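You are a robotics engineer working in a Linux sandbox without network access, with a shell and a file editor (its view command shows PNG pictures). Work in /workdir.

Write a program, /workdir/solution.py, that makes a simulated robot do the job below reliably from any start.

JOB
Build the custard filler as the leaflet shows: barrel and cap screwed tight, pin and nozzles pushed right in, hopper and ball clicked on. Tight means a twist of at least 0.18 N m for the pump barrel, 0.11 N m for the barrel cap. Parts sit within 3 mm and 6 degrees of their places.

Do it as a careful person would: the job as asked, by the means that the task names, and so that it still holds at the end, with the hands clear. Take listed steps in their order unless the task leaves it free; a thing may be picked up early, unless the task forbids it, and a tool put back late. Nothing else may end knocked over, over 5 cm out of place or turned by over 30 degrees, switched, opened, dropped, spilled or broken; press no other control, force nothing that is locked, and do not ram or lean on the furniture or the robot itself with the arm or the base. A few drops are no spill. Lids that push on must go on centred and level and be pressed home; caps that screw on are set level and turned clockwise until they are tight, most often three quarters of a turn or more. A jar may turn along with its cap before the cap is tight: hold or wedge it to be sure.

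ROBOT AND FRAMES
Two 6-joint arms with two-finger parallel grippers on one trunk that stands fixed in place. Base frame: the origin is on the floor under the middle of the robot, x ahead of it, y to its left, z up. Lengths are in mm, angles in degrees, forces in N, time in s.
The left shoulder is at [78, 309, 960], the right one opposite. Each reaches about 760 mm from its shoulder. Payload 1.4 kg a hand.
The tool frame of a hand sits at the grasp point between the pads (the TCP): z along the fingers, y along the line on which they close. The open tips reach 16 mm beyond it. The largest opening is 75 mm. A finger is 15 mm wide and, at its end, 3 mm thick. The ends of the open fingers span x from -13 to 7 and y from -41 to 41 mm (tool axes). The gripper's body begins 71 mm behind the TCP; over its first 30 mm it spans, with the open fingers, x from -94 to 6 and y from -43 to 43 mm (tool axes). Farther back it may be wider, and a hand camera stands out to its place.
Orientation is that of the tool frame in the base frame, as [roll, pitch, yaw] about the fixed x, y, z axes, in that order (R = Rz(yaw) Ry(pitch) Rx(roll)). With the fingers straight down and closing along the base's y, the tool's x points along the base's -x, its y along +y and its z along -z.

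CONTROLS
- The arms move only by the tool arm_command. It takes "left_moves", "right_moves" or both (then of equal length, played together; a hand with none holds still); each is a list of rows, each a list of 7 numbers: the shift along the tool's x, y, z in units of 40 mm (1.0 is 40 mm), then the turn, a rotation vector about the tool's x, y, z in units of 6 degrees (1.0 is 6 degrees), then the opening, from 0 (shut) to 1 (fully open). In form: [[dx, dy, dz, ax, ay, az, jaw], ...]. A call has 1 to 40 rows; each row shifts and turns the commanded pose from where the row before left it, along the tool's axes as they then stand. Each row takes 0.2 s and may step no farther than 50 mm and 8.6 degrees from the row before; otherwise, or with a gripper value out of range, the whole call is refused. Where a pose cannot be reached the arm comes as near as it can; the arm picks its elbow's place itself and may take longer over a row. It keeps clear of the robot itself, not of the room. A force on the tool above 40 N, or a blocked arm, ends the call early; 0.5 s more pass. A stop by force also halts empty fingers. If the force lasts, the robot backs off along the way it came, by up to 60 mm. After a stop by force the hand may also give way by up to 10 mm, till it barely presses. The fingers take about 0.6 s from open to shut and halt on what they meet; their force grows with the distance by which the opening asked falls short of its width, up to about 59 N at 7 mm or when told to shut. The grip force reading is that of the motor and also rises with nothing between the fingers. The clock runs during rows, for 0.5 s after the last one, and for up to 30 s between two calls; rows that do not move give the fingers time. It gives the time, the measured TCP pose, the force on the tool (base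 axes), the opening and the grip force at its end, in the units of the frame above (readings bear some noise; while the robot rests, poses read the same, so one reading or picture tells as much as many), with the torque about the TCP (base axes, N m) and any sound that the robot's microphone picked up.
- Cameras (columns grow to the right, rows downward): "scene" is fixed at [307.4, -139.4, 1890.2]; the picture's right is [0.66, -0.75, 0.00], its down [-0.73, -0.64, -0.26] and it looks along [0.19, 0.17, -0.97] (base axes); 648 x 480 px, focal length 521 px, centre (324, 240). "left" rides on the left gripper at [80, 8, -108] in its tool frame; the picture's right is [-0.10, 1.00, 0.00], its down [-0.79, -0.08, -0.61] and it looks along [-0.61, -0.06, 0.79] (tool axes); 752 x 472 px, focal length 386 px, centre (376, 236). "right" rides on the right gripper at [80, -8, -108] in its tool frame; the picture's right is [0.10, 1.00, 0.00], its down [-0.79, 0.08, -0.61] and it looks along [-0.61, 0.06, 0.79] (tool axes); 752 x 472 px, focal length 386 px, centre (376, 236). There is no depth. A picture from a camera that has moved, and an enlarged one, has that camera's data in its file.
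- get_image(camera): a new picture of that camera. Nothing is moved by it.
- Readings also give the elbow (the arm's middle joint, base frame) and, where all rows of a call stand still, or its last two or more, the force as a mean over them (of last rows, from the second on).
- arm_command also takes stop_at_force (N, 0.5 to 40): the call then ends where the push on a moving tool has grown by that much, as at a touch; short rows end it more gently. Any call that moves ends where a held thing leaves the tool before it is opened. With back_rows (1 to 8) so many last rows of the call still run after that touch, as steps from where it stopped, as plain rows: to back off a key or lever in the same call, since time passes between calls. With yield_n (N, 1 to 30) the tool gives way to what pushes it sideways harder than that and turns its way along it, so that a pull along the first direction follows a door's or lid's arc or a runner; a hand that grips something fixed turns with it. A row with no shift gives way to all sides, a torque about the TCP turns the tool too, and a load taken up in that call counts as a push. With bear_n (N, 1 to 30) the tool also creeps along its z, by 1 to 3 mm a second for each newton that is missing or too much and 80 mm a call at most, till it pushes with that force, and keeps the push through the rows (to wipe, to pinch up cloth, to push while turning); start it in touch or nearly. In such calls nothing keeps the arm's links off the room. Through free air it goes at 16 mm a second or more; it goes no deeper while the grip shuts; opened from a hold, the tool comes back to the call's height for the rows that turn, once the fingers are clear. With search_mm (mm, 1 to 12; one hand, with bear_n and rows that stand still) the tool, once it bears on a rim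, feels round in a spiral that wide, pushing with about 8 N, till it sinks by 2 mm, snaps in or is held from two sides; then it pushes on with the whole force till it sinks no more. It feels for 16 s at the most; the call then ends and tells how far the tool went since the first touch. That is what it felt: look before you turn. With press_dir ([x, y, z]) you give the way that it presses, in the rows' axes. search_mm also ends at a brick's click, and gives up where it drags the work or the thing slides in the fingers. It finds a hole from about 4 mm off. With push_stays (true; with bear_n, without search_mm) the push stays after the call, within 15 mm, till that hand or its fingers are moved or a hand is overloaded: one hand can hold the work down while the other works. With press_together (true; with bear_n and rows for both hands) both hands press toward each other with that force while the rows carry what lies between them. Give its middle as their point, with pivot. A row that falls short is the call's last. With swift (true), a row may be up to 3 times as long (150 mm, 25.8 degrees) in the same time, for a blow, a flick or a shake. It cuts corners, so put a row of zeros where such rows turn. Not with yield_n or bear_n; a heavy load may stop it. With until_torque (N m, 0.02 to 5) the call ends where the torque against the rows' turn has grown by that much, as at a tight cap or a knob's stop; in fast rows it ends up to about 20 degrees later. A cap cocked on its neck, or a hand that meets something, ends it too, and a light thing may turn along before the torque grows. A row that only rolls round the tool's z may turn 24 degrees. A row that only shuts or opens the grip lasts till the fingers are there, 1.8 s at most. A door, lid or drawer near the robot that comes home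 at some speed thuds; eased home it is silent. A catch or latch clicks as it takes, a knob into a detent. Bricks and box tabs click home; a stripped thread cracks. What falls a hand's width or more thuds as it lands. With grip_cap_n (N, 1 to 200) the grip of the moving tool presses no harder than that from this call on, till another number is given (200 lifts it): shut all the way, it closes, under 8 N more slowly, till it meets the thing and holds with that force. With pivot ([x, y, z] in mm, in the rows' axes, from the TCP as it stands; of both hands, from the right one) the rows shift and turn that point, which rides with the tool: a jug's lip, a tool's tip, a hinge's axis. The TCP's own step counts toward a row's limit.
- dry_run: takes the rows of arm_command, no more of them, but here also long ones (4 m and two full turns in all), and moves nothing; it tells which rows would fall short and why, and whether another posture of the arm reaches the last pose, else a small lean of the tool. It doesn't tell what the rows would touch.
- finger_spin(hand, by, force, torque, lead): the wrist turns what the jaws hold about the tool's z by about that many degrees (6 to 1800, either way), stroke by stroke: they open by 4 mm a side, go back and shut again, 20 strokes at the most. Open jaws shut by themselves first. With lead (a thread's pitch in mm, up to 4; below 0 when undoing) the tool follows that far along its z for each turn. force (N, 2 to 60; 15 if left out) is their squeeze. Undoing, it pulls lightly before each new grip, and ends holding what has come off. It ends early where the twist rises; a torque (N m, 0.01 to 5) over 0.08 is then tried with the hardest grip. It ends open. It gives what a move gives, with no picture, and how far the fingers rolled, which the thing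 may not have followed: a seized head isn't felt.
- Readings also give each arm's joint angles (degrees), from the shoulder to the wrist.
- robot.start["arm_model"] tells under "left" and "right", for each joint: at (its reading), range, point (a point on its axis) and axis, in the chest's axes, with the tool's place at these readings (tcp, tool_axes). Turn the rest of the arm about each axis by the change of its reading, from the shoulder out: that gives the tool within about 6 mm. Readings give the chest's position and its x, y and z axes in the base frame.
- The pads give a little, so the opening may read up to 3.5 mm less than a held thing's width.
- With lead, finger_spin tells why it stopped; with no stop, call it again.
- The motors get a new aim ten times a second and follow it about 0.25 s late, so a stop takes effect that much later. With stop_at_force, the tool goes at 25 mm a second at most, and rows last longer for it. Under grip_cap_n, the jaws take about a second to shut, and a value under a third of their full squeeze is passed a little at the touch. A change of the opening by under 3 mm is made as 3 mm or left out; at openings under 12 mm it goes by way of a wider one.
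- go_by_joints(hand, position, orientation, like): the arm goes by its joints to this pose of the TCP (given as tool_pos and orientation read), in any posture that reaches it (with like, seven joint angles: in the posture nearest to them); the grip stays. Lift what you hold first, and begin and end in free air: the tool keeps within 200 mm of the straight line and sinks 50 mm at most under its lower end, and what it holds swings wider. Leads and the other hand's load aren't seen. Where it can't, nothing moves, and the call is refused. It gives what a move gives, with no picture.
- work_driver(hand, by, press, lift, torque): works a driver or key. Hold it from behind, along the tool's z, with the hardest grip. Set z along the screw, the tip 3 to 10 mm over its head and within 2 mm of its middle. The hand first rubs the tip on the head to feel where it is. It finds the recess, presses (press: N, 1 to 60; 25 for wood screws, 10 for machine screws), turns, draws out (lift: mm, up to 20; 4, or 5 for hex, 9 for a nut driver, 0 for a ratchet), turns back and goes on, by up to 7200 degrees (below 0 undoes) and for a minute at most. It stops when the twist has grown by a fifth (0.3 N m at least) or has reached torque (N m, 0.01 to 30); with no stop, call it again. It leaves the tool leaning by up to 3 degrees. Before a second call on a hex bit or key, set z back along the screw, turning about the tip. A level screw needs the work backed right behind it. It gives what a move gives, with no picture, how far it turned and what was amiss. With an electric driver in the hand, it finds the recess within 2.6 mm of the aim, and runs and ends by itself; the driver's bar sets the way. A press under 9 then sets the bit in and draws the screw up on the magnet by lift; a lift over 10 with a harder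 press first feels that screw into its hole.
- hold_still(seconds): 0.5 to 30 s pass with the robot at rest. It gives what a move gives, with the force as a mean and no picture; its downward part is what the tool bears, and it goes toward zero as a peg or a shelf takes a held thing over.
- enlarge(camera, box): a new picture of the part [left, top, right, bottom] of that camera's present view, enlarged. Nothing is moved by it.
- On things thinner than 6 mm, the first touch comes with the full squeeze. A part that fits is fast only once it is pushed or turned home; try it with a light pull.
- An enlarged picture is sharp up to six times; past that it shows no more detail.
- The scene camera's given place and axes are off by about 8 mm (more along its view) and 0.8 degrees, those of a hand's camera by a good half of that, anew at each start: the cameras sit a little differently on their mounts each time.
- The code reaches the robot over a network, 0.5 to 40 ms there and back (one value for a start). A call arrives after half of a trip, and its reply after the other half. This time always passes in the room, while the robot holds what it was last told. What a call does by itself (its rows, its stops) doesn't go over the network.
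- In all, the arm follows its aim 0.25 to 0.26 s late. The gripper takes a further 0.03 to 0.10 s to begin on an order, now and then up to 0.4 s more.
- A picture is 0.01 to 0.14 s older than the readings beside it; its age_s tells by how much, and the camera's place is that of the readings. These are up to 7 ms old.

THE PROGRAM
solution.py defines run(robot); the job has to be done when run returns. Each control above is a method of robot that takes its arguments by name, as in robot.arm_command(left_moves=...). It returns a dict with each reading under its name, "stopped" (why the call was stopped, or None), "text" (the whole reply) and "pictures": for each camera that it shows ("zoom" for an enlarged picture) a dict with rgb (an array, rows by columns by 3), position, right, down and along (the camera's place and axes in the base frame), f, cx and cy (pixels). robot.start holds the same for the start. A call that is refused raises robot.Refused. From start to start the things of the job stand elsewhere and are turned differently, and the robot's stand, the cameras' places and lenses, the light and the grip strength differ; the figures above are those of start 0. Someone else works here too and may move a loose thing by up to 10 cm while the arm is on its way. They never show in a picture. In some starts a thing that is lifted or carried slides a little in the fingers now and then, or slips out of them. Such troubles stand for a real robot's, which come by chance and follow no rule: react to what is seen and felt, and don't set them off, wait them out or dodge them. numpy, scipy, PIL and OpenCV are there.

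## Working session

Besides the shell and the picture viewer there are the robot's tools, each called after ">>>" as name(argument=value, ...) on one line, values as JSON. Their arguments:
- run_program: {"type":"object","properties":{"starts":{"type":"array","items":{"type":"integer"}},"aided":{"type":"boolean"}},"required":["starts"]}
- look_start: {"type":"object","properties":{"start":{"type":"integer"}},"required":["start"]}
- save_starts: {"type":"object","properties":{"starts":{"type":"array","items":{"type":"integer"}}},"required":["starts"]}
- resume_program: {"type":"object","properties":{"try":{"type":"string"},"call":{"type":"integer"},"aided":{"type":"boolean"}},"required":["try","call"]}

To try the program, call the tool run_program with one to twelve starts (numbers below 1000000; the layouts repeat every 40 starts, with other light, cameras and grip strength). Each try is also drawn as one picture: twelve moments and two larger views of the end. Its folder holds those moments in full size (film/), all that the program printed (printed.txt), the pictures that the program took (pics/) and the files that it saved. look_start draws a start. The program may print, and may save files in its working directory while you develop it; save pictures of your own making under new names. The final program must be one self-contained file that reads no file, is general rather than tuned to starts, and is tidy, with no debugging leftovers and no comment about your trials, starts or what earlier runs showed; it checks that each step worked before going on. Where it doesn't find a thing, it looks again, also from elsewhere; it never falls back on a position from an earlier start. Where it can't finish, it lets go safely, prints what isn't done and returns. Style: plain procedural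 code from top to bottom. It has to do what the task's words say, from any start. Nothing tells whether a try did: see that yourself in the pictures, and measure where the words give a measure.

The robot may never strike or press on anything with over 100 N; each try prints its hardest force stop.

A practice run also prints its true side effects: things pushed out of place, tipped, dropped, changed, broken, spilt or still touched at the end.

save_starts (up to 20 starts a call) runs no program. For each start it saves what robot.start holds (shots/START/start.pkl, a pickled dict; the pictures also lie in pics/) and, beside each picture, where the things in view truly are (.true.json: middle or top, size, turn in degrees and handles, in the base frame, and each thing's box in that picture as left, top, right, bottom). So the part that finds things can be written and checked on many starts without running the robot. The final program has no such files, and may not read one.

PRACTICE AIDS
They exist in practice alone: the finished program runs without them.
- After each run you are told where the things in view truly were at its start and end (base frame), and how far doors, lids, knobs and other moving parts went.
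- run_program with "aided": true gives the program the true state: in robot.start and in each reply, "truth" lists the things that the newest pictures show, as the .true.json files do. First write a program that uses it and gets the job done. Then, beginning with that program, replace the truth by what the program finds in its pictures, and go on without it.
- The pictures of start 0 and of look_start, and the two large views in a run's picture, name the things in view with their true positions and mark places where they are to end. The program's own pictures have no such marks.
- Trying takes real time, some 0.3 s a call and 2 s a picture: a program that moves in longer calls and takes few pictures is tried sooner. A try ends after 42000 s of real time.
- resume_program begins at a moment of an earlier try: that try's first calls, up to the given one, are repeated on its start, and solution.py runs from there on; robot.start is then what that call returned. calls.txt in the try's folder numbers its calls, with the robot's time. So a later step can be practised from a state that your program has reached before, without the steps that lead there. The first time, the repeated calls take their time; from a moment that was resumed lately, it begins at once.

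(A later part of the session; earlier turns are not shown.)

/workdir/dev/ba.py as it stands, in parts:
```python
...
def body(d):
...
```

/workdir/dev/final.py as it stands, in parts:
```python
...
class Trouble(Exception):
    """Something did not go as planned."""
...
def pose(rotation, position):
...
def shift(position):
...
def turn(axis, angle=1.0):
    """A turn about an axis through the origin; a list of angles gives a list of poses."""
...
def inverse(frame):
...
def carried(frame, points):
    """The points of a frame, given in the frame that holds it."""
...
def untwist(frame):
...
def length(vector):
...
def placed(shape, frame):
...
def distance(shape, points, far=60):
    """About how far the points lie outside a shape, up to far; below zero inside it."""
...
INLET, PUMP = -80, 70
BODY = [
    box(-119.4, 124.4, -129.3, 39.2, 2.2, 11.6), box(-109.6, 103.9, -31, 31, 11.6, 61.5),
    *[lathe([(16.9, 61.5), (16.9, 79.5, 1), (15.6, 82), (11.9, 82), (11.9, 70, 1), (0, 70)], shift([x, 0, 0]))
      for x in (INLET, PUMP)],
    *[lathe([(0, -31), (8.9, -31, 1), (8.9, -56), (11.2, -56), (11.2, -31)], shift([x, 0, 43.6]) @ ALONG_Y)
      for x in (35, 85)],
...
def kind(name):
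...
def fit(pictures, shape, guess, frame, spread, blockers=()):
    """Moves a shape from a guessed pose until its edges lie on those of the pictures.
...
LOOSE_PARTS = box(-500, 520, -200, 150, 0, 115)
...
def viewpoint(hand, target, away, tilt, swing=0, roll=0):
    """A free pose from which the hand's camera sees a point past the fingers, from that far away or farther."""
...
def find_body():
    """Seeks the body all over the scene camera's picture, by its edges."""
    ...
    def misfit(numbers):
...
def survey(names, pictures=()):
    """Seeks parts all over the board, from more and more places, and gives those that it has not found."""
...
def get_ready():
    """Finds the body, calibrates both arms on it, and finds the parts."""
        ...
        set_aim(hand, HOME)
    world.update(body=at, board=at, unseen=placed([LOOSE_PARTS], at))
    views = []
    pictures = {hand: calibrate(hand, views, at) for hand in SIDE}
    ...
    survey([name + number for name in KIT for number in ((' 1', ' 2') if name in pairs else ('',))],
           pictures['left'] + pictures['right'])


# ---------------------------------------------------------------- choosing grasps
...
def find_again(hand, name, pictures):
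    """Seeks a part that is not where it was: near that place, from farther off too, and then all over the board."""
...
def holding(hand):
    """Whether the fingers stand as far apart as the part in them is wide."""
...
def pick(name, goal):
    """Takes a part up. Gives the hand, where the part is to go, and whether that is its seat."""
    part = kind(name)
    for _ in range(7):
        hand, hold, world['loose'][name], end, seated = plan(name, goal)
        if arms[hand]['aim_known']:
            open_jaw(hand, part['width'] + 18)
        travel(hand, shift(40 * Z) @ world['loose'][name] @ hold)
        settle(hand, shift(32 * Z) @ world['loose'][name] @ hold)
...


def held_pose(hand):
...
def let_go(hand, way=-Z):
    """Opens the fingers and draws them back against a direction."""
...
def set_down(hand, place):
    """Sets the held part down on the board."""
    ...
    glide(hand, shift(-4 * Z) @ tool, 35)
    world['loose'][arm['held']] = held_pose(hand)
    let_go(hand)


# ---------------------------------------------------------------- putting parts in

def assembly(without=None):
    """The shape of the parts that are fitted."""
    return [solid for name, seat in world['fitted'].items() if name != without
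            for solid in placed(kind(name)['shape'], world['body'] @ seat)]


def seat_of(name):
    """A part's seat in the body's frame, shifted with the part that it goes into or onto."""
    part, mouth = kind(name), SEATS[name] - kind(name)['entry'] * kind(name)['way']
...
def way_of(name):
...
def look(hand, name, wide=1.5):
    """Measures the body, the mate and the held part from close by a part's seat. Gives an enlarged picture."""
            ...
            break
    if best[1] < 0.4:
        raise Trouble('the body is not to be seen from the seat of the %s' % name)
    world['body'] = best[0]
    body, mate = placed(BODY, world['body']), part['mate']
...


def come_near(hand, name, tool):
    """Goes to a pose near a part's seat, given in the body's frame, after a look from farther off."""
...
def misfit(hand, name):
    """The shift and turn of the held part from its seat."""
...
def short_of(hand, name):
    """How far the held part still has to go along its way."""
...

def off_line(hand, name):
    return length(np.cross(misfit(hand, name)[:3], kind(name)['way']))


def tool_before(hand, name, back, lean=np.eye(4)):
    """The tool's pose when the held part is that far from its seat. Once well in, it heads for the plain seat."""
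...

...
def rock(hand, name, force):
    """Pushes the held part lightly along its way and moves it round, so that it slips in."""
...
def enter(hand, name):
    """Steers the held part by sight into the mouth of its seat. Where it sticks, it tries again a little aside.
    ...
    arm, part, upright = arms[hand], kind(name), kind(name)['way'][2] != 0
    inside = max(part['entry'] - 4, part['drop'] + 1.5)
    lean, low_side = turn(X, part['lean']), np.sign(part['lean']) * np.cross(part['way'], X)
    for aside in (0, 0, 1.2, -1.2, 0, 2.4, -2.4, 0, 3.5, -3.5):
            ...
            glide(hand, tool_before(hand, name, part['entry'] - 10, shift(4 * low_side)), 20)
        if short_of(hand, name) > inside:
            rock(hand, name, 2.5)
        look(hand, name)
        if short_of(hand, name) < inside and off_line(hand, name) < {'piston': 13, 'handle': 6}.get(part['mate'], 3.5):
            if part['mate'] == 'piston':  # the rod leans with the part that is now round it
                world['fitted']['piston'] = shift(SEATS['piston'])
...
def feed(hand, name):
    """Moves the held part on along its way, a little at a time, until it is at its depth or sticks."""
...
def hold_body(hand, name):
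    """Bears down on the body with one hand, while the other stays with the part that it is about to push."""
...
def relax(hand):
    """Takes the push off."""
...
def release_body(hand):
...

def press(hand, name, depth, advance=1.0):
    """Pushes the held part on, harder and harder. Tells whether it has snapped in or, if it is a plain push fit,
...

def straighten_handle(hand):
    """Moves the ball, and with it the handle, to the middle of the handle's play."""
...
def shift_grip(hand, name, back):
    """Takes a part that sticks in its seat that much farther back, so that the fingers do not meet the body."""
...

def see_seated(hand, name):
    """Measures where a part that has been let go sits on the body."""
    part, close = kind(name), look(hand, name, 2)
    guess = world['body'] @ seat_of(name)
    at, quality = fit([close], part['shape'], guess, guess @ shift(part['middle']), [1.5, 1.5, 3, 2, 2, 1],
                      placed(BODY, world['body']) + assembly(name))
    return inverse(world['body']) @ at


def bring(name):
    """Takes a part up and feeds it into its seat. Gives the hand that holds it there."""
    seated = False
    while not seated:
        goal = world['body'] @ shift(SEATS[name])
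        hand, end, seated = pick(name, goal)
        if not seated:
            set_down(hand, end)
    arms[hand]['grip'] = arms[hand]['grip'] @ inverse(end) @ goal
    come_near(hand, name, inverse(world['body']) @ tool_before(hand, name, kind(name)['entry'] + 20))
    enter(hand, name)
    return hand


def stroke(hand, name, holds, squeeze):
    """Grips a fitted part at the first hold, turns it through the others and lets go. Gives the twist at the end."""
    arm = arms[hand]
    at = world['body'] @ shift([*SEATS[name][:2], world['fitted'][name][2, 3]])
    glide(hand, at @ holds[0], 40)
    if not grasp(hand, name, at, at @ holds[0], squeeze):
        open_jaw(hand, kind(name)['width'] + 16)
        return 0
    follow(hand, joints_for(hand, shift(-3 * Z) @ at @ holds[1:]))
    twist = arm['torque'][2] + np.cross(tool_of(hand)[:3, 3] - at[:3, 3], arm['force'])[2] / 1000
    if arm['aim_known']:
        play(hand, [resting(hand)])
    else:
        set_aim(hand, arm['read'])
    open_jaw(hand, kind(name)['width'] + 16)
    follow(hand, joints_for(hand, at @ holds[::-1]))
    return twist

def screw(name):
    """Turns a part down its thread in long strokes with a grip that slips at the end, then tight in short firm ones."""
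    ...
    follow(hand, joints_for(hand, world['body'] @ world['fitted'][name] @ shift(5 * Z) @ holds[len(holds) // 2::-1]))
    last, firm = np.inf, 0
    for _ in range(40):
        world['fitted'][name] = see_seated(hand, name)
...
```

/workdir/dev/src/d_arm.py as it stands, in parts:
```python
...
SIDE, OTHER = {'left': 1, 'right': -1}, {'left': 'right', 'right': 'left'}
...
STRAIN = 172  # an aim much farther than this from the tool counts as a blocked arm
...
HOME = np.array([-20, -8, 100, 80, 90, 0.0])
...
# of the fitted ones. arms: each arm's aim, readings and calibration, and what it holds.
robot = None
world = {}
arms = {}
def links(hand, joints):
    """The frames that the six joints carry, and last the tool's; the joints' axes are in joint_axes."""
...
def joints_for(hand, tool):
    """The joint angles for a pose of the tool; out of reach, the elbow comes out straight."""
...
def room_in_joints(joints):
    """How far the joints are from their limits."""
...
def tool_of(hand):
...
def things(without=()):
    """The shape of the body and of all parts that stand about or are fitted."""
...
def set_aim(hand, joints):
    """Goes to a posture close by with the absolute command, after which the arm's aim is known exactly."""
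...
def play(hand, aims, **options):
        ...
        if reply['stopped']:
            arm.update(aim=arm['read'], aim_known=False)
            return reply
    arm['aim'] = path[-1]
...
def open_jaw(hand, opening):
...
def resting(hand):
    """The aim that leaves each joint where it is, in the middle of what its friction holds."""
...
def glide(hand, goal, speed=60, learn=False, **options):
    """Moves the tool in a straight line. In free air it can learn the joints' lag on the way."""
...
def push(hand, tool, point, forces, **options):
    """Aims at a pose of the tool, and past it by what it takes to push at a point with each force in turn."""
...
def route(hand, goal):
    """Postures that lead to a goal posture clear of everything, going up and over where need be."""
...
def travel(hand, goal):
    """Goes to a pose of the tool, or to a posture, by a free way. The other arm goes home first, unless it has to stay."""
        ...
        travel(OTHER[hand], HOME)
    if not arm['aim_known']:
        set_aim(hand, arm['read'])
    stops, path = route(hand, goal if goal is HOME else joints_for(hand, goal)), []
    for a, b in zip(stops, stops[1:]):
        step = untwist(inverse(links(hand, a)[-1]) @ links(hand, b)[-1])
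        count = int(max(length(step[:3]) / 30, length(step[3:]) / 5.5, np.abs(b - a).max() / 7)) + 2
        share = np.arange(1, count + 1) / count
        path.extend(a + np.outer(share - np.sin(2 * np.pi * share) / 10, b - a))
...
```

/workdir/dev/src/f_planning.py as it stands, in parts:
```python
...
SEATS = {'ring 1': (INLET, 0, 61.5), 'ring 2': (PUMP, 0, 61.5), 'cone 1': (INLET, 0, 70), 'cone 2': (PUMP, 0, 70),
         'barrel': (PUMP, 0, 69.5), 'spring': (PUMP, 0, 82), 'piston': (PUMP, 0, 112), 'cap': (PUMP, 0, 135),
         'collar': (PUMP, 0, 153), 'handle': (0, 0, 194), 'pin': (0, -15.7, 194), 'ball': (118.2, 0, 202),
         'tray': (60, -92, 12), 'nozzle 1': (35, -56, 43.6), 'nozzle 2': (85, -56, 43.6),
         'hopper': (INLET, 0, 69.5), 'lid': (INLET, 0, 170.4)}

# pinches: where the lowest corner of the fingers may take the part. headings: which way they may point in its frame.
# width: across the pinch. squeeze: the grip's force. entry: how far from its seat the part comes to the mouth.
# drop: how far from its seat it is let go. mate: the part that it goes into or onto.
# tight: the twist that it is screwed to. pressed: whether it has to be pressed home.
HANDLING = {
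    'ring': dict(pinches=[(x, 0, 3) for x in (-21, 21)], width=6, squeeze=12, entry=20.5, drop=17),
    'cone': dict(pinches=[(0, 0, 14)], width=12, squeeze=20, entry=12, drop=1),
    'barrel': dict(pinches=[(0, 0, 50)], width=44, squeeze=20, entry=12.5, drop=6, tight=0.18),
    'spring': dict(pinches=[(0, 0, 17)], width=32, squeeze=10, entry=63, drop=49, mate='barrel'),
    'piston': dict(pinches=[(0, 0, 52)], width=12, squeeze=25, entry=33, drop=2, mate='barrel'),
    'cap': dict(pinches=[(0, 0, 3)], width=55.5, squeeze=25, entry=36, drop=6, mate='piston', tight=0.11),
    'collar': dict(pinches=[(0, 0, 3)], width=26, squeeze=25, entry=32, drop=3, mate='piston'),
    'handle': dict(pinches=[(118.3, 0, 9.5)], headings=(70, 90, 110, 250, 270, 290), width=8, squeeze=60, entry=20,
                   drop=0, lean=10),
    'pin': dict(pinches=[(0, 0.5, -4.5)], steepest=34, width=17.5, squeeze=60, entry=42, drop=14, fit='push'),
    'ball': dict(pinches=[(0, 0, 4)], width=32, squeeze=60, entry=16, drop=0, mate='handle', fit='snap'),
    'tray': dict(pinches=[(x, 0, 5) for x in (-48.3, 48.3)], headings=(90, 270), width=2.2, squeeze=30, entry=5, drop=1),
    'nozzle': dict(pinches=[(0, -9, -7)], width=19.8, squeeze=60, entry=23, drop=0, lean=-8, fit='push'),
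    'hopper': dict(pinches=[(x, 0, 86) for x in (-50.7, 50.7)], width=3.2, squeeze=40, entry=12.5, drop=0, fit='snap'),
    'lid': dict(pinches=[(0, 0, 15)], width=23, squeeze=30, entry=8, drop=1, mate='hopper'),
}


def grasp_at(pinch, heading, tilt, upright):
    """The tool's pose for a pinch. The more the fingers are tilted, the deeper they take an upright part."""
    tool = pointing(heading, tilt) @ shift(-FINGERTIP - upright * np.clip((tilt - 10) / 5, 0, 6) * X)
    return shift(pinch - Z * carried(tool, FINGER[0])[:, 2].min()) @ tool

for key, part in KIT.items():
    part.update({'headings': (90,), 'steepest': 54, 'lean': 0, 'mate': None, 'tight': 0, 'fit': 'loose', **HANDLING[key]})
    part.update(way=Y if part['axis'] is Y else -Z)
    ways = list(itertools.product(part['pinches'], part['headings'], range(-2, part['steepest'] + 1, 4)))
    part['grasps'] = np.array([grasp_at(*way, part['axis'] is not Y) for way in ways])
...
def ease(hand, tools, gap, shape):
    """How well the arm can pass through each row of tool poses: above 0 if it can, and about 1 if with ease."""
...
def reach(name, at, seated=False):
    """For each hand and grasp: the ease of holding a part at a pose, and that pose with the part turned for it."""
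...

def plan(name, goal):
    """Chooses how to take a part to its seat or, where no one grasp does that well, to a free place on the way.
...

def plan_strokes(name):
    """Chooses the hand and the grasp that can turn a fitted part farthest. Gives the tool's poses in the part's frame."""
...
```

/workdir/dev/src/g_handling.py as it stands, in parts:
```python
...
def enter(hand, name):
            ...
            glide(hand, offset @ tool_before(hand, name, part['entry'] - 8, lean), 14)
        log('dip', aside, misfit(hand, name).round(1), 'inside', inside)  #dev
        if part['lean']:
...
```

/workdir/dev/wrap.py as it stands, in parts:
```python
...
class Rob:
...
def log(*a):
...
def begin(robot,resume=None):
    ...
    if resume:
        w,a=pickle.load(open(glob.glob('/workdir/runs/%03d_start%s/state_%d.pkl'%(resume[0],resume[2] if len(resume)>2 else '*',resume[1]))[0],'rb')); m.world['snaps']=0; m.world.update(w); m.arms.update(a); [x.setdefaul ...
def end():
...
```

View /workdir/view/m.png

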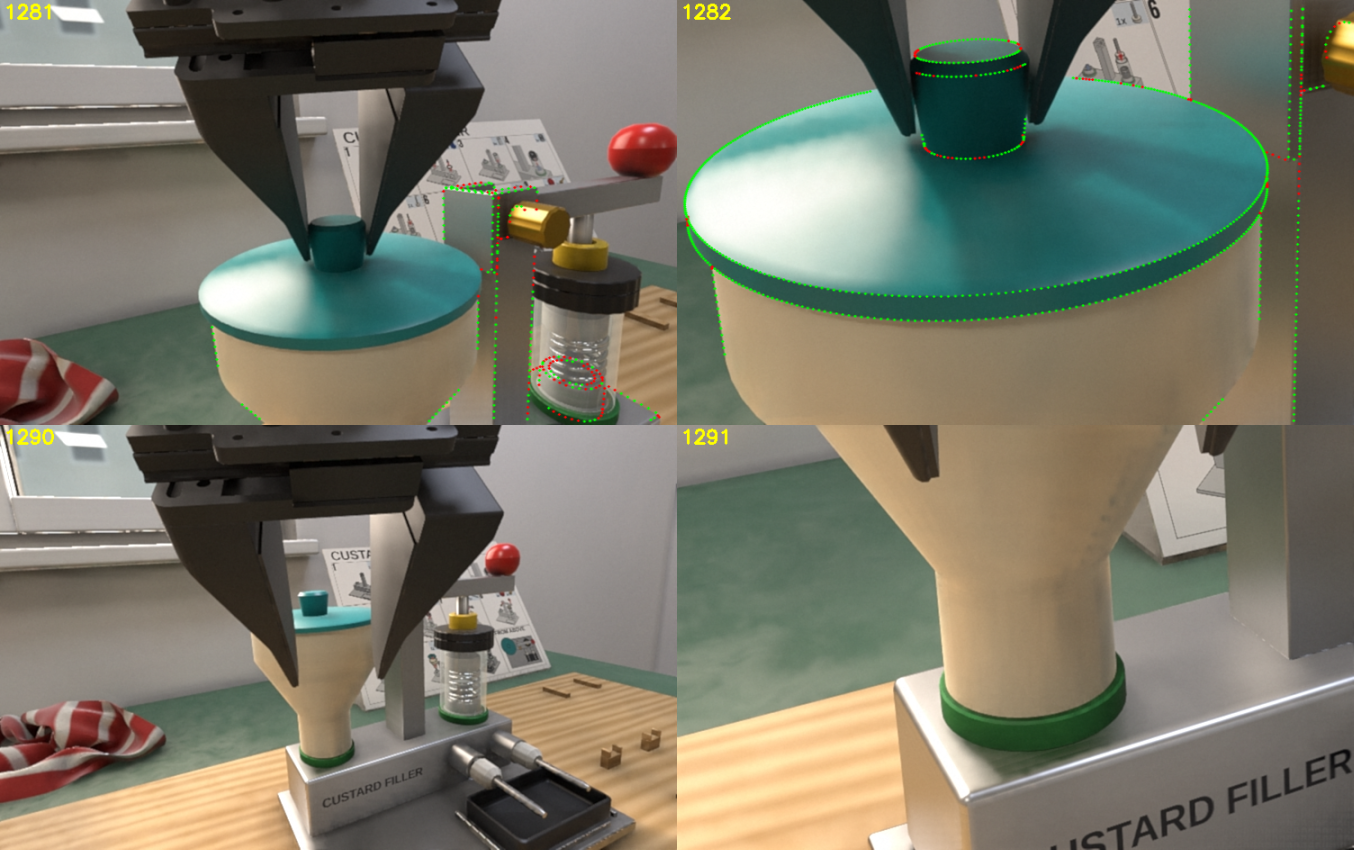

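```bash
cd /workdir
grep -h SEATED runs/0[2-4]*/dev.txt | sed 's/^[^S]*//; s/  */ /g' | sort | awk '{k=$2; c[k]++; if (c[k]<=5) print}' | cut -c8-80; grep -h "stroke" runs/030*/dev.txt | sed 's/  */ /g' | cut -c1-150 | tail -12; grep -h "STATE" runs/0{21,29,30,34,37,39,40,41,45}*/dev.txt | sed 's/ r[0-9]*\]//' | tr '\n' ';'
```

```text
ball 0.5 [-1. 1.2 2.4 0. 0. -0. ]
ball 0.5 [-1.7 1.5 -1. 0. 0. -0. ]
barrel 0.08 [-0.6 2.5 2.6 1.2 3. 0.8]
barrel 0.23 [-0.7 4.3 -2.1 0.6 -0.6 -0.8]
barrel 0.48 [-0.4 4.6 3.4 2.1 0.5 -0. ]
barrel 0.59 [-1.3 -0.1 5.2 -0.1 0.9 -0. ]
barrel 0.59 [-1.4 -0.2 6.1 -0.2 0.9 -0. ]
cap 0.57 [0.9 0.5 8.3 0.1 0.3 0. ]
cap 0.59 [ 2.7 0.7 9.3 -0.5 -1.4 0. ]
cap 0.6 [ 1.6 -0.5 8.9 -0.6 0.9 0. ]
cap 0.6 [-0.9 0.6 3.9 -0.4 0.9 -0. ]
cap 0.6 [1.7 0.9 7.5 0.1 0.1 0. ]
collar 0.75 [-0.4 0.3 4.2 0. -0.1 -0. ]
cone 1 0.65 [-0.2 0.2 1.7 -0.1 -0.1 -0. ]
cone 2 0.69 [-0.5 0.9 1.3 0.3 0.1 -0. ]
handle 0.75 [ 1.2 1.6 -1.5 0.4 0.4 -0.3]
handle 0.77 [ 0.3 0.2 -0.8 0.7 0.6 -0.1]
handle 0.78 [ 0. 0.9 -0.7 0.7 0.5 -0.2]
hopper 0.21 [ 3.8 0.3 7.8 -0.5 -2.2 0.1]
hopper 0.79 [-0.5 1.1 1. -0.2 0.4 0.1]
lid 0.18 [ 1.6 -0.1 5.2 2. 0. 0.1]
lid 0.74 [-0.9 0.2 1. -0. 0.2 -0. ]
nozzle 1 0.6 [-0.3 -0.1 -1.2 1.5 0. -0.4]
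nozzle 2 0.67 [ 0.3 -0.3 -0.1 -0.3 0. -0. ]
pin 0.55 [ 0.3 -0.8 -0.5 0.3 -0. 0.3]
piston 0.69 [-0.4 -1.7 -0.3 -1.2 0.1 -0. ]
ring 2 0.76 [-0.1 -0.1 0.4 0.5 0. 0. ]
spring 0.49 [-1.2 -0.4 -0.9 -3.4 4.1 -0. ]
tray 0.79 [ 0.9 -2. 0.9 0.2 0.1 0.2]
[533 704s r627] stroke 13.75 4 twist 0.05 [ 1.2 -2.2 0.2 0.5 0.1 0.1] [1.3 0.5 1.1] [ 0.03 -0.03 0.04]
[542 719s r654] stroke 8.25 16 twist 0.06 [ 0.1 -1.8 0.5 0.7 -0.2 0.5] [-3.2 -4.6 -0.1] [ 0.13 -0.02 0.01]
[551 733s r678] stroke 8.25 16 twist 0.09 [ 3.2 -2.6 4.9 0.1 0.1 0.4] [-1. -2. -0.3] [ 0.09 -0.01 0.07]
[560 747s r700] stroke 8.25 16 twist 0.10 [ 0.2 -2.2 2.5 0.1 -0.1 0.1] [-2.7 -2.5 0.3] [ 0.07 -0.03 0.08]
[569 762s r727] stroke 8.25 16 twist 0.09 [ 0.9 -2.3 3.7 0. -0.6 0.1] [-0.5 -2.4 -0.4] [-0.03 -0.02 0.07]
[578 776s r755] stroke 8.25 16 twist 0.07 [ 1. -2.4 3.6 0.3 -0.3 0.2] [-1.9 -2. 0.2] [0.01 0. 0.06]
[587 790s r781] stroke 8.25 16 twist 0.06 [ 0.1 -2.4 4.3 -0. -0.7 0.2] [-0.5 -2.2 -1.2] [-0.01 0. 0.04]
[596 805s r810] stroke 8.25 16 twist 0.23 [ 4.8 -3. 2. -0.3 0.4 -0.6] [-1.6 -3.4 0.4] [0.05 0. 0.19]
[605 817s r829] stroke 8.25 16 twist 0.36 [ -2.2 -11.7 6.5 -45.5 -0.9 -33.9] [ 0.7 -1.4 1.4] [-0.1 -0.14 0.34]
[614 833s r850] stroke 13.75 4 twist 0.31 [-0.8 -2.4 2.2 -0.7 -0.9 -1.2] [4.1 0.9 0.5] [-0.08 0.01 0.29]
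[623 847s r871] stroke 8.25 16 twist -0.00 [ -1.5 -9.6 5.7 -44.5 -0.7 -32.3] [-0.8 -0.5 0.2] [0.08 0.03 0. ]
[632 864s r892] stroke 13.75 4 twist 0.29 [-1.4 -2.4 3.4 0. -1.4 -1. ] [1.5 0.8 0.1] [ 0.01 -0.06 0.28]
[124 162s STATE fed ring 2;[128 165s STATE ring 2;[156 198s STATE fed cone 1;[160 201s STATE cone 1;[189 240s STATE fed cone 2;[193 242s STATE cone 2;[226 287s STATE fed barrel;[324 441s STATE barrel;[358 482s STATE fed spring;[363 486s STATE spring;[405 539s STATE fed piston;[410 542s STATE piston;[505 660s STATE fed cap;[510 663s STATE set cap;[639 870s STATE cap;[678 915s STATE fed collar;[683 918s STATE collar;[729 975s STATE fed handle;[734 978s STATE handle;[765 1018s STATE fed pin;[822 1111s STATE pin;[896 1199s STATE entered ball;[910 1217s STATE ball;[943 1252s STATE ball;[994 1305s STATE entered tray;[999 1308s STATE tray;[1035 1349s STATE entered nozzle 1;[1068 1403s STATE nozzle 1;[1100 1442s STATE entered nozzle 2;[1137 1504s STATE nozzle 2;[1175 1549s STATE entered hopper;[1260 1645s STATE entered lid;[1291 1671s STATE x;
```

```bash
cd /workdir/dev; cp -r src src_v6; python3 - <<'E'
import re
def sub(p,a,b,n=1):
    s=open('src/'+p).read(); assert a in s,(p,a); open('src/'+p,'w').write(s.replace(a,b) if n==0 else s.replace(a,b,n))
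def between(p,a,b,new):
    s=open('src/'+p).read(); i=s.index(a); j=s.index(b,i) if b else len(s); open('src/'+p,'w').write(s[:i]+new+s[j:])
open('ed.py','w').write('''def sub(p,a,b,n=1):
    s=open('/workdir/dev/src/'+p).read(); assert a in s,(p,a); open('/workdir/dev/src/'+p,'w').write(s.replace(a,b) if n==0 else s.replace(a,b,n))
def between(p,a,b,new):
    s=open('/workdir/dev/src/'+p).read(); i=s.index(a); j=s.index(b,i) if b else len(s); open('/workdir/dev/src/'+p,'w').write(s[:i]+new+s[j:])
''')
# the robot's controls as a global of another name
for p in ('d_arm.py','e_looking.py'):
    s=open('src/'+p).read(); s=re.sub(r'\brobot\.(?=[a-z_]+[(\[)])','controls.',s); s=s.replace('robot = None','controls = None'); open('src/'+p,'w').write(s)
sub('d_arm.py',"""            arm.update(aim=arm['read'], aim_known=False)
""","""            for either in arms.values():  # a stop drops the aims of both arms
                either.update(aim=either['read'], aim_known=False)
""")
sub('d_arm.py',"""    if not arm['aim_known']:
        set_aim(hand, arm['read'])
    stops, path = route(hand, goal if goal is HOME else joints_for(hand, goal)), []
""","""    if not arm['aim_known']:
        set_aim(hand, arm['read'])
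    posture = goal if goal is HOME else joints_for(hand, goal)
    if room_in_joints(posture) < -2:
        raise Trouble('the %s arm cannot reach where it has to go' % hand)
    stops, path = route(hand, posture), []
""")
sub('e_looking.py',"world.update(cameras=controls.start['pictures'], loose={}, fitted={}, unseen=[], snaps=0)","world.update(cameras=controls.start['pictures'], loose={}, fitted={}, unseen=[], cradles=[], snaps=0, clicked=set())")
sub('e_looking.py',"""    world.update(body=at, board=at, unseen=placed([LOOSE_PARTS], at))
""","""    world.update(body=at, board=at, body_in_scene=at, body_lost=False, unseen=placed([LOOSE_PARTS], at))
""")
sub('e_looking.py',"""           pictures['left'] + pictures['right'])
""","""           pictures['left'] + pictures['right'])
    world['cradles'] = things(['body'] + [name for name in world['loose'] if not kind(name)['rest']])
""")
# planning
sub('f_planning.py',"'lid': (INLET, 0, 170.4)","'lid': (INLET, 0, 171)")
between('f_planning.py',"# pinches: where","def grasp_at",'''# pinches: where the lowest corner of the fingers may take the part. headings: which way they may point in its frame.
# steepest: how far they may tilt. width: across the pinch. squeeze: the grip's force.
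# entry: how far from its seat the part comes to the mouth. lean: how it leans there. play: how far off its line it
# may seem when it is inside. drop: how far from its seat it is let go. mate: the part that it goes into or onto.
# fit: whether it is loose, pushed in or pressed till it snaps. tight: the twist that it is screwed to.
HANDLING = {
    'ring': dict(pinches=[(x, 0, 3) for x in (-21, 21)], width=6, squeeze=12, entry=20.5, drop=17),
    'cone': dict(pinches=[(0, 0, 14)], width=12, squeeze=20, entry=12, drop=1),
    'barrel': dict(pinches=[(0, 0, 50)], width=44, squeeze=20, entry=12.5, drop=6, tight=0.18),
    'spring': dict(pinches=[(0, 0, 17)], width=32, squeeze=10, entry=63, play=5, drop=49, mate='barrel'),
    'piston': dict(pinches=[(0, 0, 52)], width=12, squeeze=25, entry=33, play=5, drop=2, mate='barrel'),
    'cap': dict(pinches=[(0, 0, 3)], width=55.5, squeeze=25, entry=36, play=13, drop=6, mate='piston', tight=0.11),
    'collar': dict(pinches=[(0, 0, 3)], width=26, squeeze=25, entry=32, play=13, drop=3, mate='piston'),
    'handle': dict(pinches=[(118.3, 0, 9.5)], headings=(70, 90, 110, 250, 270, 290), width=8, squeeze=60, entry=20,
                   lean=10, drop=0),
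    'pin': dict(pinches=[(0, 0.5, -4.5)], steepest=34, width=17.5, squeeze=60, entry=42, drop=14, fit='push'),
    'ball': dict(pinches=[(0, 0, 4)], width=32, squeeze=60, entry=16, play=6, drop=0.5, mate='handle', fit='snap'),
    'tray': dict(pinches=[(x, 0, 5) for x in (-48.7, 48.7)], headings=(90, 270), width=2.4, squeeze=30, entry=5,
                 play=5, drop=1),
    'nozzle': dict(pinches=[(0, -9, -7)], width=19.8, squeeze=60, entry=23, lean=-8, drop=0, fit='push'),
    'hopper': dict(pinches=[(x, 0, 86) for x in (-50.7, 50.7)], steepest=34, width=3.4, squeeze=40, entry=12.5, drop=1.5),
    # The hopper only clicks on under a push along its middle, which it gets through the lid's knob.
    'lid': dict(pinches=[(0, 0, 15)], width=23, squeeze=30, entry=8, play=5, drop=1, mate='hopper', fit='snap'),
}


''')
sub('f_planning.py',"""    part.update({'headings': (90,), 'steepest': 54, 'lean': 0, 'mate': None, 'tight': 0, 'fit': 'loose', **HANDLING[key]})
    part.update(way=Y if part['axis'] is Y else -Z)
""","""    part.update(headings=(90,), steepest=54, lean=0, play=3.5, mate=None, fit='loose', tight=0)
    part.update(HANDLING[key], way=Y if part['axis'] is Y else -Z)
""")
between('f_planning.py',"def plan(name, goal)","def plan_strokes",'''def free_places(name):
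    """Poses on the board where a part could be set down."""
    part, taken = kind(name), things([name]) + world['cradles']
    places = [world['board'] @ shift([x, y, -part['low']]) @ turn(Z, yaw) for x in range(-370, 401, 70)
              for y in (-130, -50, 30) for yaw in ((0,) if part['axis'] is Z else (-30, 0, 30))]
    return [place for place in places if distance(taken, carried(place, part['skin'])).min() > 30]


def plan(name, goal):
    """Chooses how to take a part to its seat or, where no one grasp does that well, to a free place on the way.

    Gives the hand, the grasp, the part's poses at both ends, and whether that end is the seat.
    """
    source, target = reach(name, world['loose'][name]), reach(name, goal, True)
    least, *direct = best_grasp(name, source, target)
    best = 3 * least, *direct, True
    for place in free_places(name) if least < 0.25 else ():
        between = reach(name, place)
        first, *choice = best_grasp(name, source, between)
        second = best_grasp(name, between, target)[0]
        worth = min(first, second) + 0.2 * second - length(place[:3, 3] - world['loose'][name][:3, 3]) / 2000
        best = max(best, (worth if min(first, second) > 0 else -1, *choice, False), key=lambda result: result[0])
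    if best[0] <= 0:
        raise Trouble('the %s is out of reach' % name)
    return best[1:]


''')
# handling
g='g_handling.py'
sub(g,"""    if best[1] < 0.4:
        raise Trouble('the body is not""","""    if best[1] < 0.4:
        world['body_lost'] = True
        raise Trouble('the body is not""")
sub(g,"""    for _ in range(7):
        hand, hold,""","""    if name not in world['loose'] and survey([name]):
        raise Trouble('the %s is not to be found' % name)
    for _ in range(7):
        hand, hold,""")
sub(g,"""        if arms[hand]['aim_known']:
            open_jaw(hand, part['width'] + 18)
""","""        open_jaw(hand, part['width'] + 18)
""")
sub(g,"""    world['loose'][arm['held']] = held_pose(hand)
    let_go(hand)
""","""    world['loose'][arm['held']] = held_pose(hand)
    let_go(hand)


def put_aside(hand):
    \"\"\"Sets the held part down on a free place that the hand reaches well.\"\"\"
    arm, part = arms[hand], kind(arms[hand]['held'])
    places = np.array([place @ turn(Z, yaw) for place in free_places(arm['held']) for yaw in range(0, 360, 20)])
    tools = shift(np.outer([0, 30], Z)) @ (places @ inverse(arm['grip']))[:, None]
    eases = ease(hand, tools, part['width'] + 10, things())
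    if eases.max() <= 0:
        raise Trouble('there is no room to set the %s down' % arm['held'])
    set_down(hand, places[np.argmax(np.where(eases > 0, eases - length(places[:, :3, 3] - held_pose(hand)[:3, 3]) / 600, -9))])
""")
between(g,"def off_line(","def tool_before",'''def entered(hand, name):
    """Whether the held part is past the mouth of its seat."""
    part = kind(name)
    return (short_of(hand, name) < max(part['entry'] - 4, part['drop'] + 1.5)
            and length(np.cross(misfit(hand, name)[:3], part['way'])) < part['play'])


''')
sub(g,"""    inside = max(part['entry'] - 4, part['drop'] + 1.5)
""","")
sub(g,", 'inside', inside)",")")
sub(g,"        if short_of(hand, name) > inside:\n","        if not entered(hand, name):\n")
sub(g,"        if short_of(hand, name) < inside and off_line(hand, name) < {'piston': 13, 'handle': 6}.get(part['mate'], 3.5):\n","        if entered(hand, name):\n")
between(g,"def press(","def straighten_handle",'''def press(hand, name, depth=3.5, advance=1.0):
    """Pushes the held part on, harder and harder, until it snaps in or, as a plain push fit, has come within depth
    of its seat and then gone on by less than advance."""
    arm, snaps, force, left = arms[hand], world['snaps'], 4, 99
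    for _ in range(12):
        if kind(name)['fit'] == 'push':
            rock(hand, name, force)
        else:
            push(hand, tool_before(hand, name, short_of(hand, name)), held_pose(hand)[:3, 3],
                 np.outer(force - np.array([3, 2, 1, 0, 0, 0]), way_of(name)))
        if world['snaps'] > snaps:
            world['clicked'].add(name)
            return relax(hand)
        look(hand, name)
        left, last = short_of(hand, name), left
        aim, tool = links(hand, [arm['aim'], arm['read']])[-1][:, :3, 3]
        log('PUSH', round(force), misfit(hand, name).round(1), arms[hand]['force'], length(aim - tool).round()); truth(name)  #dev
        if kind(name)['fit'] == 'push' and left < depth and last - left < advance:
            return relax(hand)
        if not arm['aim_known']:
            break
        force = min(force + 4, force * STRAIN / length(aim - tool), 36)
    raise Trouble('the %s does not go home' % name)


''')
between(g,"def see_seated(","def stroke(",'''def see_seated(hand, name):
    """Measures where a part that has been let go sits, at its seat or on the way in. Gives that pose in the body's
    frame, or None."""
    part, close, best = kind(name), look(hand, name, 2), (None, 0)
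    blockers, along = placed(BODY, world['body']) + assembly(name), np.abs(part['way'])
    for back, spread in ((part['drop'] * bool(part['tight']) / 2, [*(1.5 + 1.5 * along), 2, 2, 1]),
                         (part['entry'] / 2, [*(3 + part['entry'] / 3 * along), 7, 7, 3])):
        guess = world['body'] @ seat_of(name) @ shift(-back * part['way'])
        result = fit([close], part['shape'], guess, guess @ shift(part['middle']), spread, blockers)
        best = result if result[1] > best[1] + 0.06 else best
        if best[1] > 0.5:
            break
    log('SEATED', name, round(best[1], 2), best[1] and untwist(inverse(world['body'] @ shift(SEATS[name])) @ best[0]).round(1))  #dev
    return inverse(world['body']) @ best[0] if best[1] > 0.38 else None


def sits_well(name, at):
    """Whether a pose in the body's frame is as near to a part's seat as it need be for the work to go on."""
    part = kind(name)
    error = untwist(inverse(shift(SEATS[name])) @ at)
    lateral, back = length(np.cross(error[:3], part['way'])), -error[:3] @ part['way']
    slant = length(error[3:] if part['axis'] is None else np.cross(error[3:], part['axis']))
    most = {'handle': (2.5, 2.5, 4), 'tray': (4, 2.8, 2.2), 'spring': (5, 6, 12), 'piston': (5, 5, 9)}.get(name, (4, 3.5, 5))
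    return np.all(np.array([lateral, abs(back) - 7 * bool(part['tight']), slant]) < most)


def check_seat(hand, name):
    """Makes sure that a part that has been let go sits in its seat, if need be with looks from elsewhere."""
    seen, seat = None, carried(world['body'], SEATS[name] + kind(name)['middle'])
    for view in (None, (190, 30), (190, 20, 30), (190, 40, -30)):
        tool = view and viewpoint(hand, seat, *view)
        if tool is not None:
            open_jaw(hand, 75)
            travel(hand, tool)
        elif view:
            continue
        at = see_seated(hand, name)
        seen = seen if at is None else at
        if at is not None and sits_well(name, at):
            world['fitted'][name] = at
            return
    del world['fitted'][name]
    world['loose'][name] = world['body'] @ (shift(SEATS[name]) if seen is None else seen)
    if seen is None:
        find_again(hand, name, [])
    raise Trouble('the %s does not sit right' % name)


def bring(name):
    """Takes a part up, unless a hand has it already, and steers it into the mouth of its seat. Gives that hand."""
    hand = next((hand for hand in SIDE if arms[hand]['held'] == name), None)
    while hand is None:
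        goal = world['body'] @ shift(SEATS[name])
        hand, end, seated = pick(name, goal)
        if seated:
            arms[hand]['grip'] = arms[hand]['grip'] @ inverse(end) @ goal
        else:
            hand = set_down(hand, end)
    if not entered(hand, name):
        come_near(hand, name, inverse(world['body']) @ tool_before(hand, name, kind(name)['entry'] + 20))
        enter(hand, name)
    save('entered ' + name)  #dev
    return hand


def push_home(hand, name):
    """Pushes the held pin or nozzle right in, while the other hand holds the body."""
    hold_body(OTHER[hand], name)
    if name == 'pin' and short_of(hand, name) > 14:
        press(hand, name, 14, 99)
        shift_grip(hand, name, 12)
    press(hand, name)
    world['fitted'][name] = shift(SEATS[name])
    release_body(OTHER[hand])


def put_in(name):
    """Puts a part into its seat and lets go of it."""
    hand, part = bring(name), kind(name)
    if part['fit'] == 'push':
        push_home(hand, name)
    else:
        feed(hand, name)
    if part['fit'] == 'snap' and name not in world['clicked']:
        press(hand, name)
    world['fitted'][name] = shift(SEATS[name])
    if name == 'ball':
        straighten_handle(hand)
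    let_go(hand, way_of(name))
    if name != 'ball' and part['fit'] != 'push':
        check_seat(hand, name)


# ---------------------------------------------------------------- screwing

''')
between(g,"    last, firm = np.inf, 0\n",None,'''    last, firm, height = np.inf, 0, part['drop']
    for _ in range(30):
        at = see_seated(hand, name)
        if at is not None:
            world['fitted'][name], height = at, at[2, 3] - SEATS[name][2]
        if firm >= 2:
            break
        if firm or height < 0.4 or height > last - 0.01 * len(holds):
            firm = firm + 1 if stroke(hand, name, middle, 130 * part['tight']) > part['tight'] + 0.12 else 0
            last = np.inf
        else:
            stroke(hand, name, holds, 75 * part['tight'])
            last = height
    glide(hand, shift(30 * Z) @ tool_of(hand))
    if firm < 2 or height > 2.5:
        if height > part['drop'] - 1:  # it has not caught its thread
            world['loose'][name] = world['body'] @ world['fitted'].pop(name)
        raise Trouble('the %s does not screw tight' % name)


''')
open('src/h_job.py','w').write('''# ---------------------------------------------------------------- the job

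def ease_off():
    """Takes all strain off, and frees the hands that hold no part. Gives a hand that has lost its part, or None."""
    loser = None
    for hand in sorted(SIDE, key=lambda hand: not arms[hand]['held']):
        arm, name = arms[hand], arms[hand]['held']
        if arm['home']:
            continue
        relax(hand)
        set_aim(hand, resting(hand))
        if name in world['fitted']:
            let_go(hand, way_of(name))
        elif name and not holding(hand):
            loser, world['loose'][name] = hand, held_pose(hand)
            let_go(hand)
        elif not name or not entered(hand, name):
            glide(hand, shift(30 * Z) @ tool_of(hand))
    for hand in SIDE:
        if arms[OTHER[hand]]['stays']:
            travel(hand, HOME)
            arms[OTHER[hand]]['stays'] = []
    return loser


def find_body_again():
    """Seeks the body with the scene camera, in case it has been moved."""
    for hand in SIDE:
        travel(hand, HOME)
    at, quality = find_body()
    moved = at @ inverse(world['body_in_scene']) @ world['board']
    if quality > 0.42 and length(moved[:2, 3] - world['body'][:2, 3]) > 10:
        world['body'] = shift((moved[:3, 3] - world['board'][:3, 3]) * [1, 1, 0] + world['board'][:3, 3]) @ pose(moved[:3, :3], 0 * Z)
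    world['body_lost'] = False


def recover(name, tries):
    """Gets ready for another try at a part. After two tries with one grasp, the part is set down to be taken anew."""
    loser = ease_off()
    hand = next((hand for hand in SIDE if arms[hand]['held']), None)
    stuck = hand and kind(name)['fit'] == 'push' and entered(hand, name)
    if hand and not stuck:
        pressed = name == 'lid' and name not in world['clicked'] and entered(hand, name)
        if entered(hand, name):
            glide(hand, shift((kind(name)['entry'] + 15 - short_of(hand, name)) * Z) @ tool_of(hand), 40)
        if pressed or tries % 2 == 0:
            put_aside(hand)
        if pressed:  # a hopper that has gone down without its click has to be lifted before it can click
            world['loose']['hopper'] = world['body'] @ world['fitted'].pop('hopper')
            world['done'].remove('hopper')
    if world['body_lost'] and not stuck:
        find_body_again()
    if loser:
        if length(world['loose'][name][:2, 3] - carried(world['body'], SEATS[name])[:2]) < 25:
            world['fitted'][name] = inverse(world['body']) @ world['loose'].pop(name)
            check_seat(loser, name)
        else:
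            find_again(loser, name, [])


def build():
    """Fits the parts in the leaflet's order, with a few more tries for each where something goes wrong."""
    tries, name, troubled = dict.fromkeys(SEATS, 0), None, False
    while len(world['done']) < len(SEATS):
        try:
            if troubled:
                recover(name, tries[name])
            name, troubled = next(name for name in SEATS if name not in world['done']), False
            if name not in world['fitted']:
                put_in(name)
            if kind(name)['tight']:
                save('set ' + name)  #dev
                screw(name)
            world['done'].append(name)
            truth(name); save(name)  #dev
        except (Trouble, controls.Refused) as trouble:
            log('TROUBLE', trouble); save('trouble')  #dev
            tries[name], troubled = tries[name] + 1, True
            if tries[name] == 6:
                raise Trouble(trouble)


def stand_back():
    """Sets down what the hands hold and takes them home."""
    ease_off()
    for hand, arm in arms.items():
        if arm['held'] and entered(hand, arm['held']):
            let_go(hand, way_of(arm['held']))
        elif arm['held']:
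            put_aside(hand)
    for hand, arm in arms.items():
        if not arm['home']:
            travel(hand, HOME)


def run(robot):
    global controls
    controls = robot
    world.clear()
    world['done'] = []
    try:
        try:
            get_ready()
            build()
        finally:
            stand_back()
    except (Trouble, robot.Refused) as trouble:
        print('Stopped: %s.' % trouble)
    missing = [name for name in SEATS if name not in world['done']]
    print('Not done: %s.' % ', '.join(missing) if missing else 'The custard filler is built.')
''')
s=open('wrap.py').read().replace('m.robot','m.controls').replace("m.world['snaps']=0;","m.world.update(snaps=0,clicked=set(),cradles=[],body_lost=False,done=list(w['fitted']),body_in_scene=w['board']);")
open('wrap.py','w').write(s)
E
cat build.py; python3 build.py; grep -n "robot\b" src/*.py | grep -v '#' ; python3 -m pyflakes final.py 2>&1 | head
```

```text
import glob
s=''.join(open(f).read() for f in sorted(glob.glob('/workdir/dev/src/*.py')))
open('/workdir/dev/main.py','w').write(s)
open('/workdir/dev/final.py','w').write(''.join(l for l in s.splitlines(True) if not l.rstrip().endswith('#dev')).rstrip()+'\n')
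src/h_job.py:96:def run(robot):
src/h_job.py:98:    controls = robot
src/h_job.py:107:    except (Trouble, robot.Refused) as trouble:
python3.13: No module named pyflakes
```

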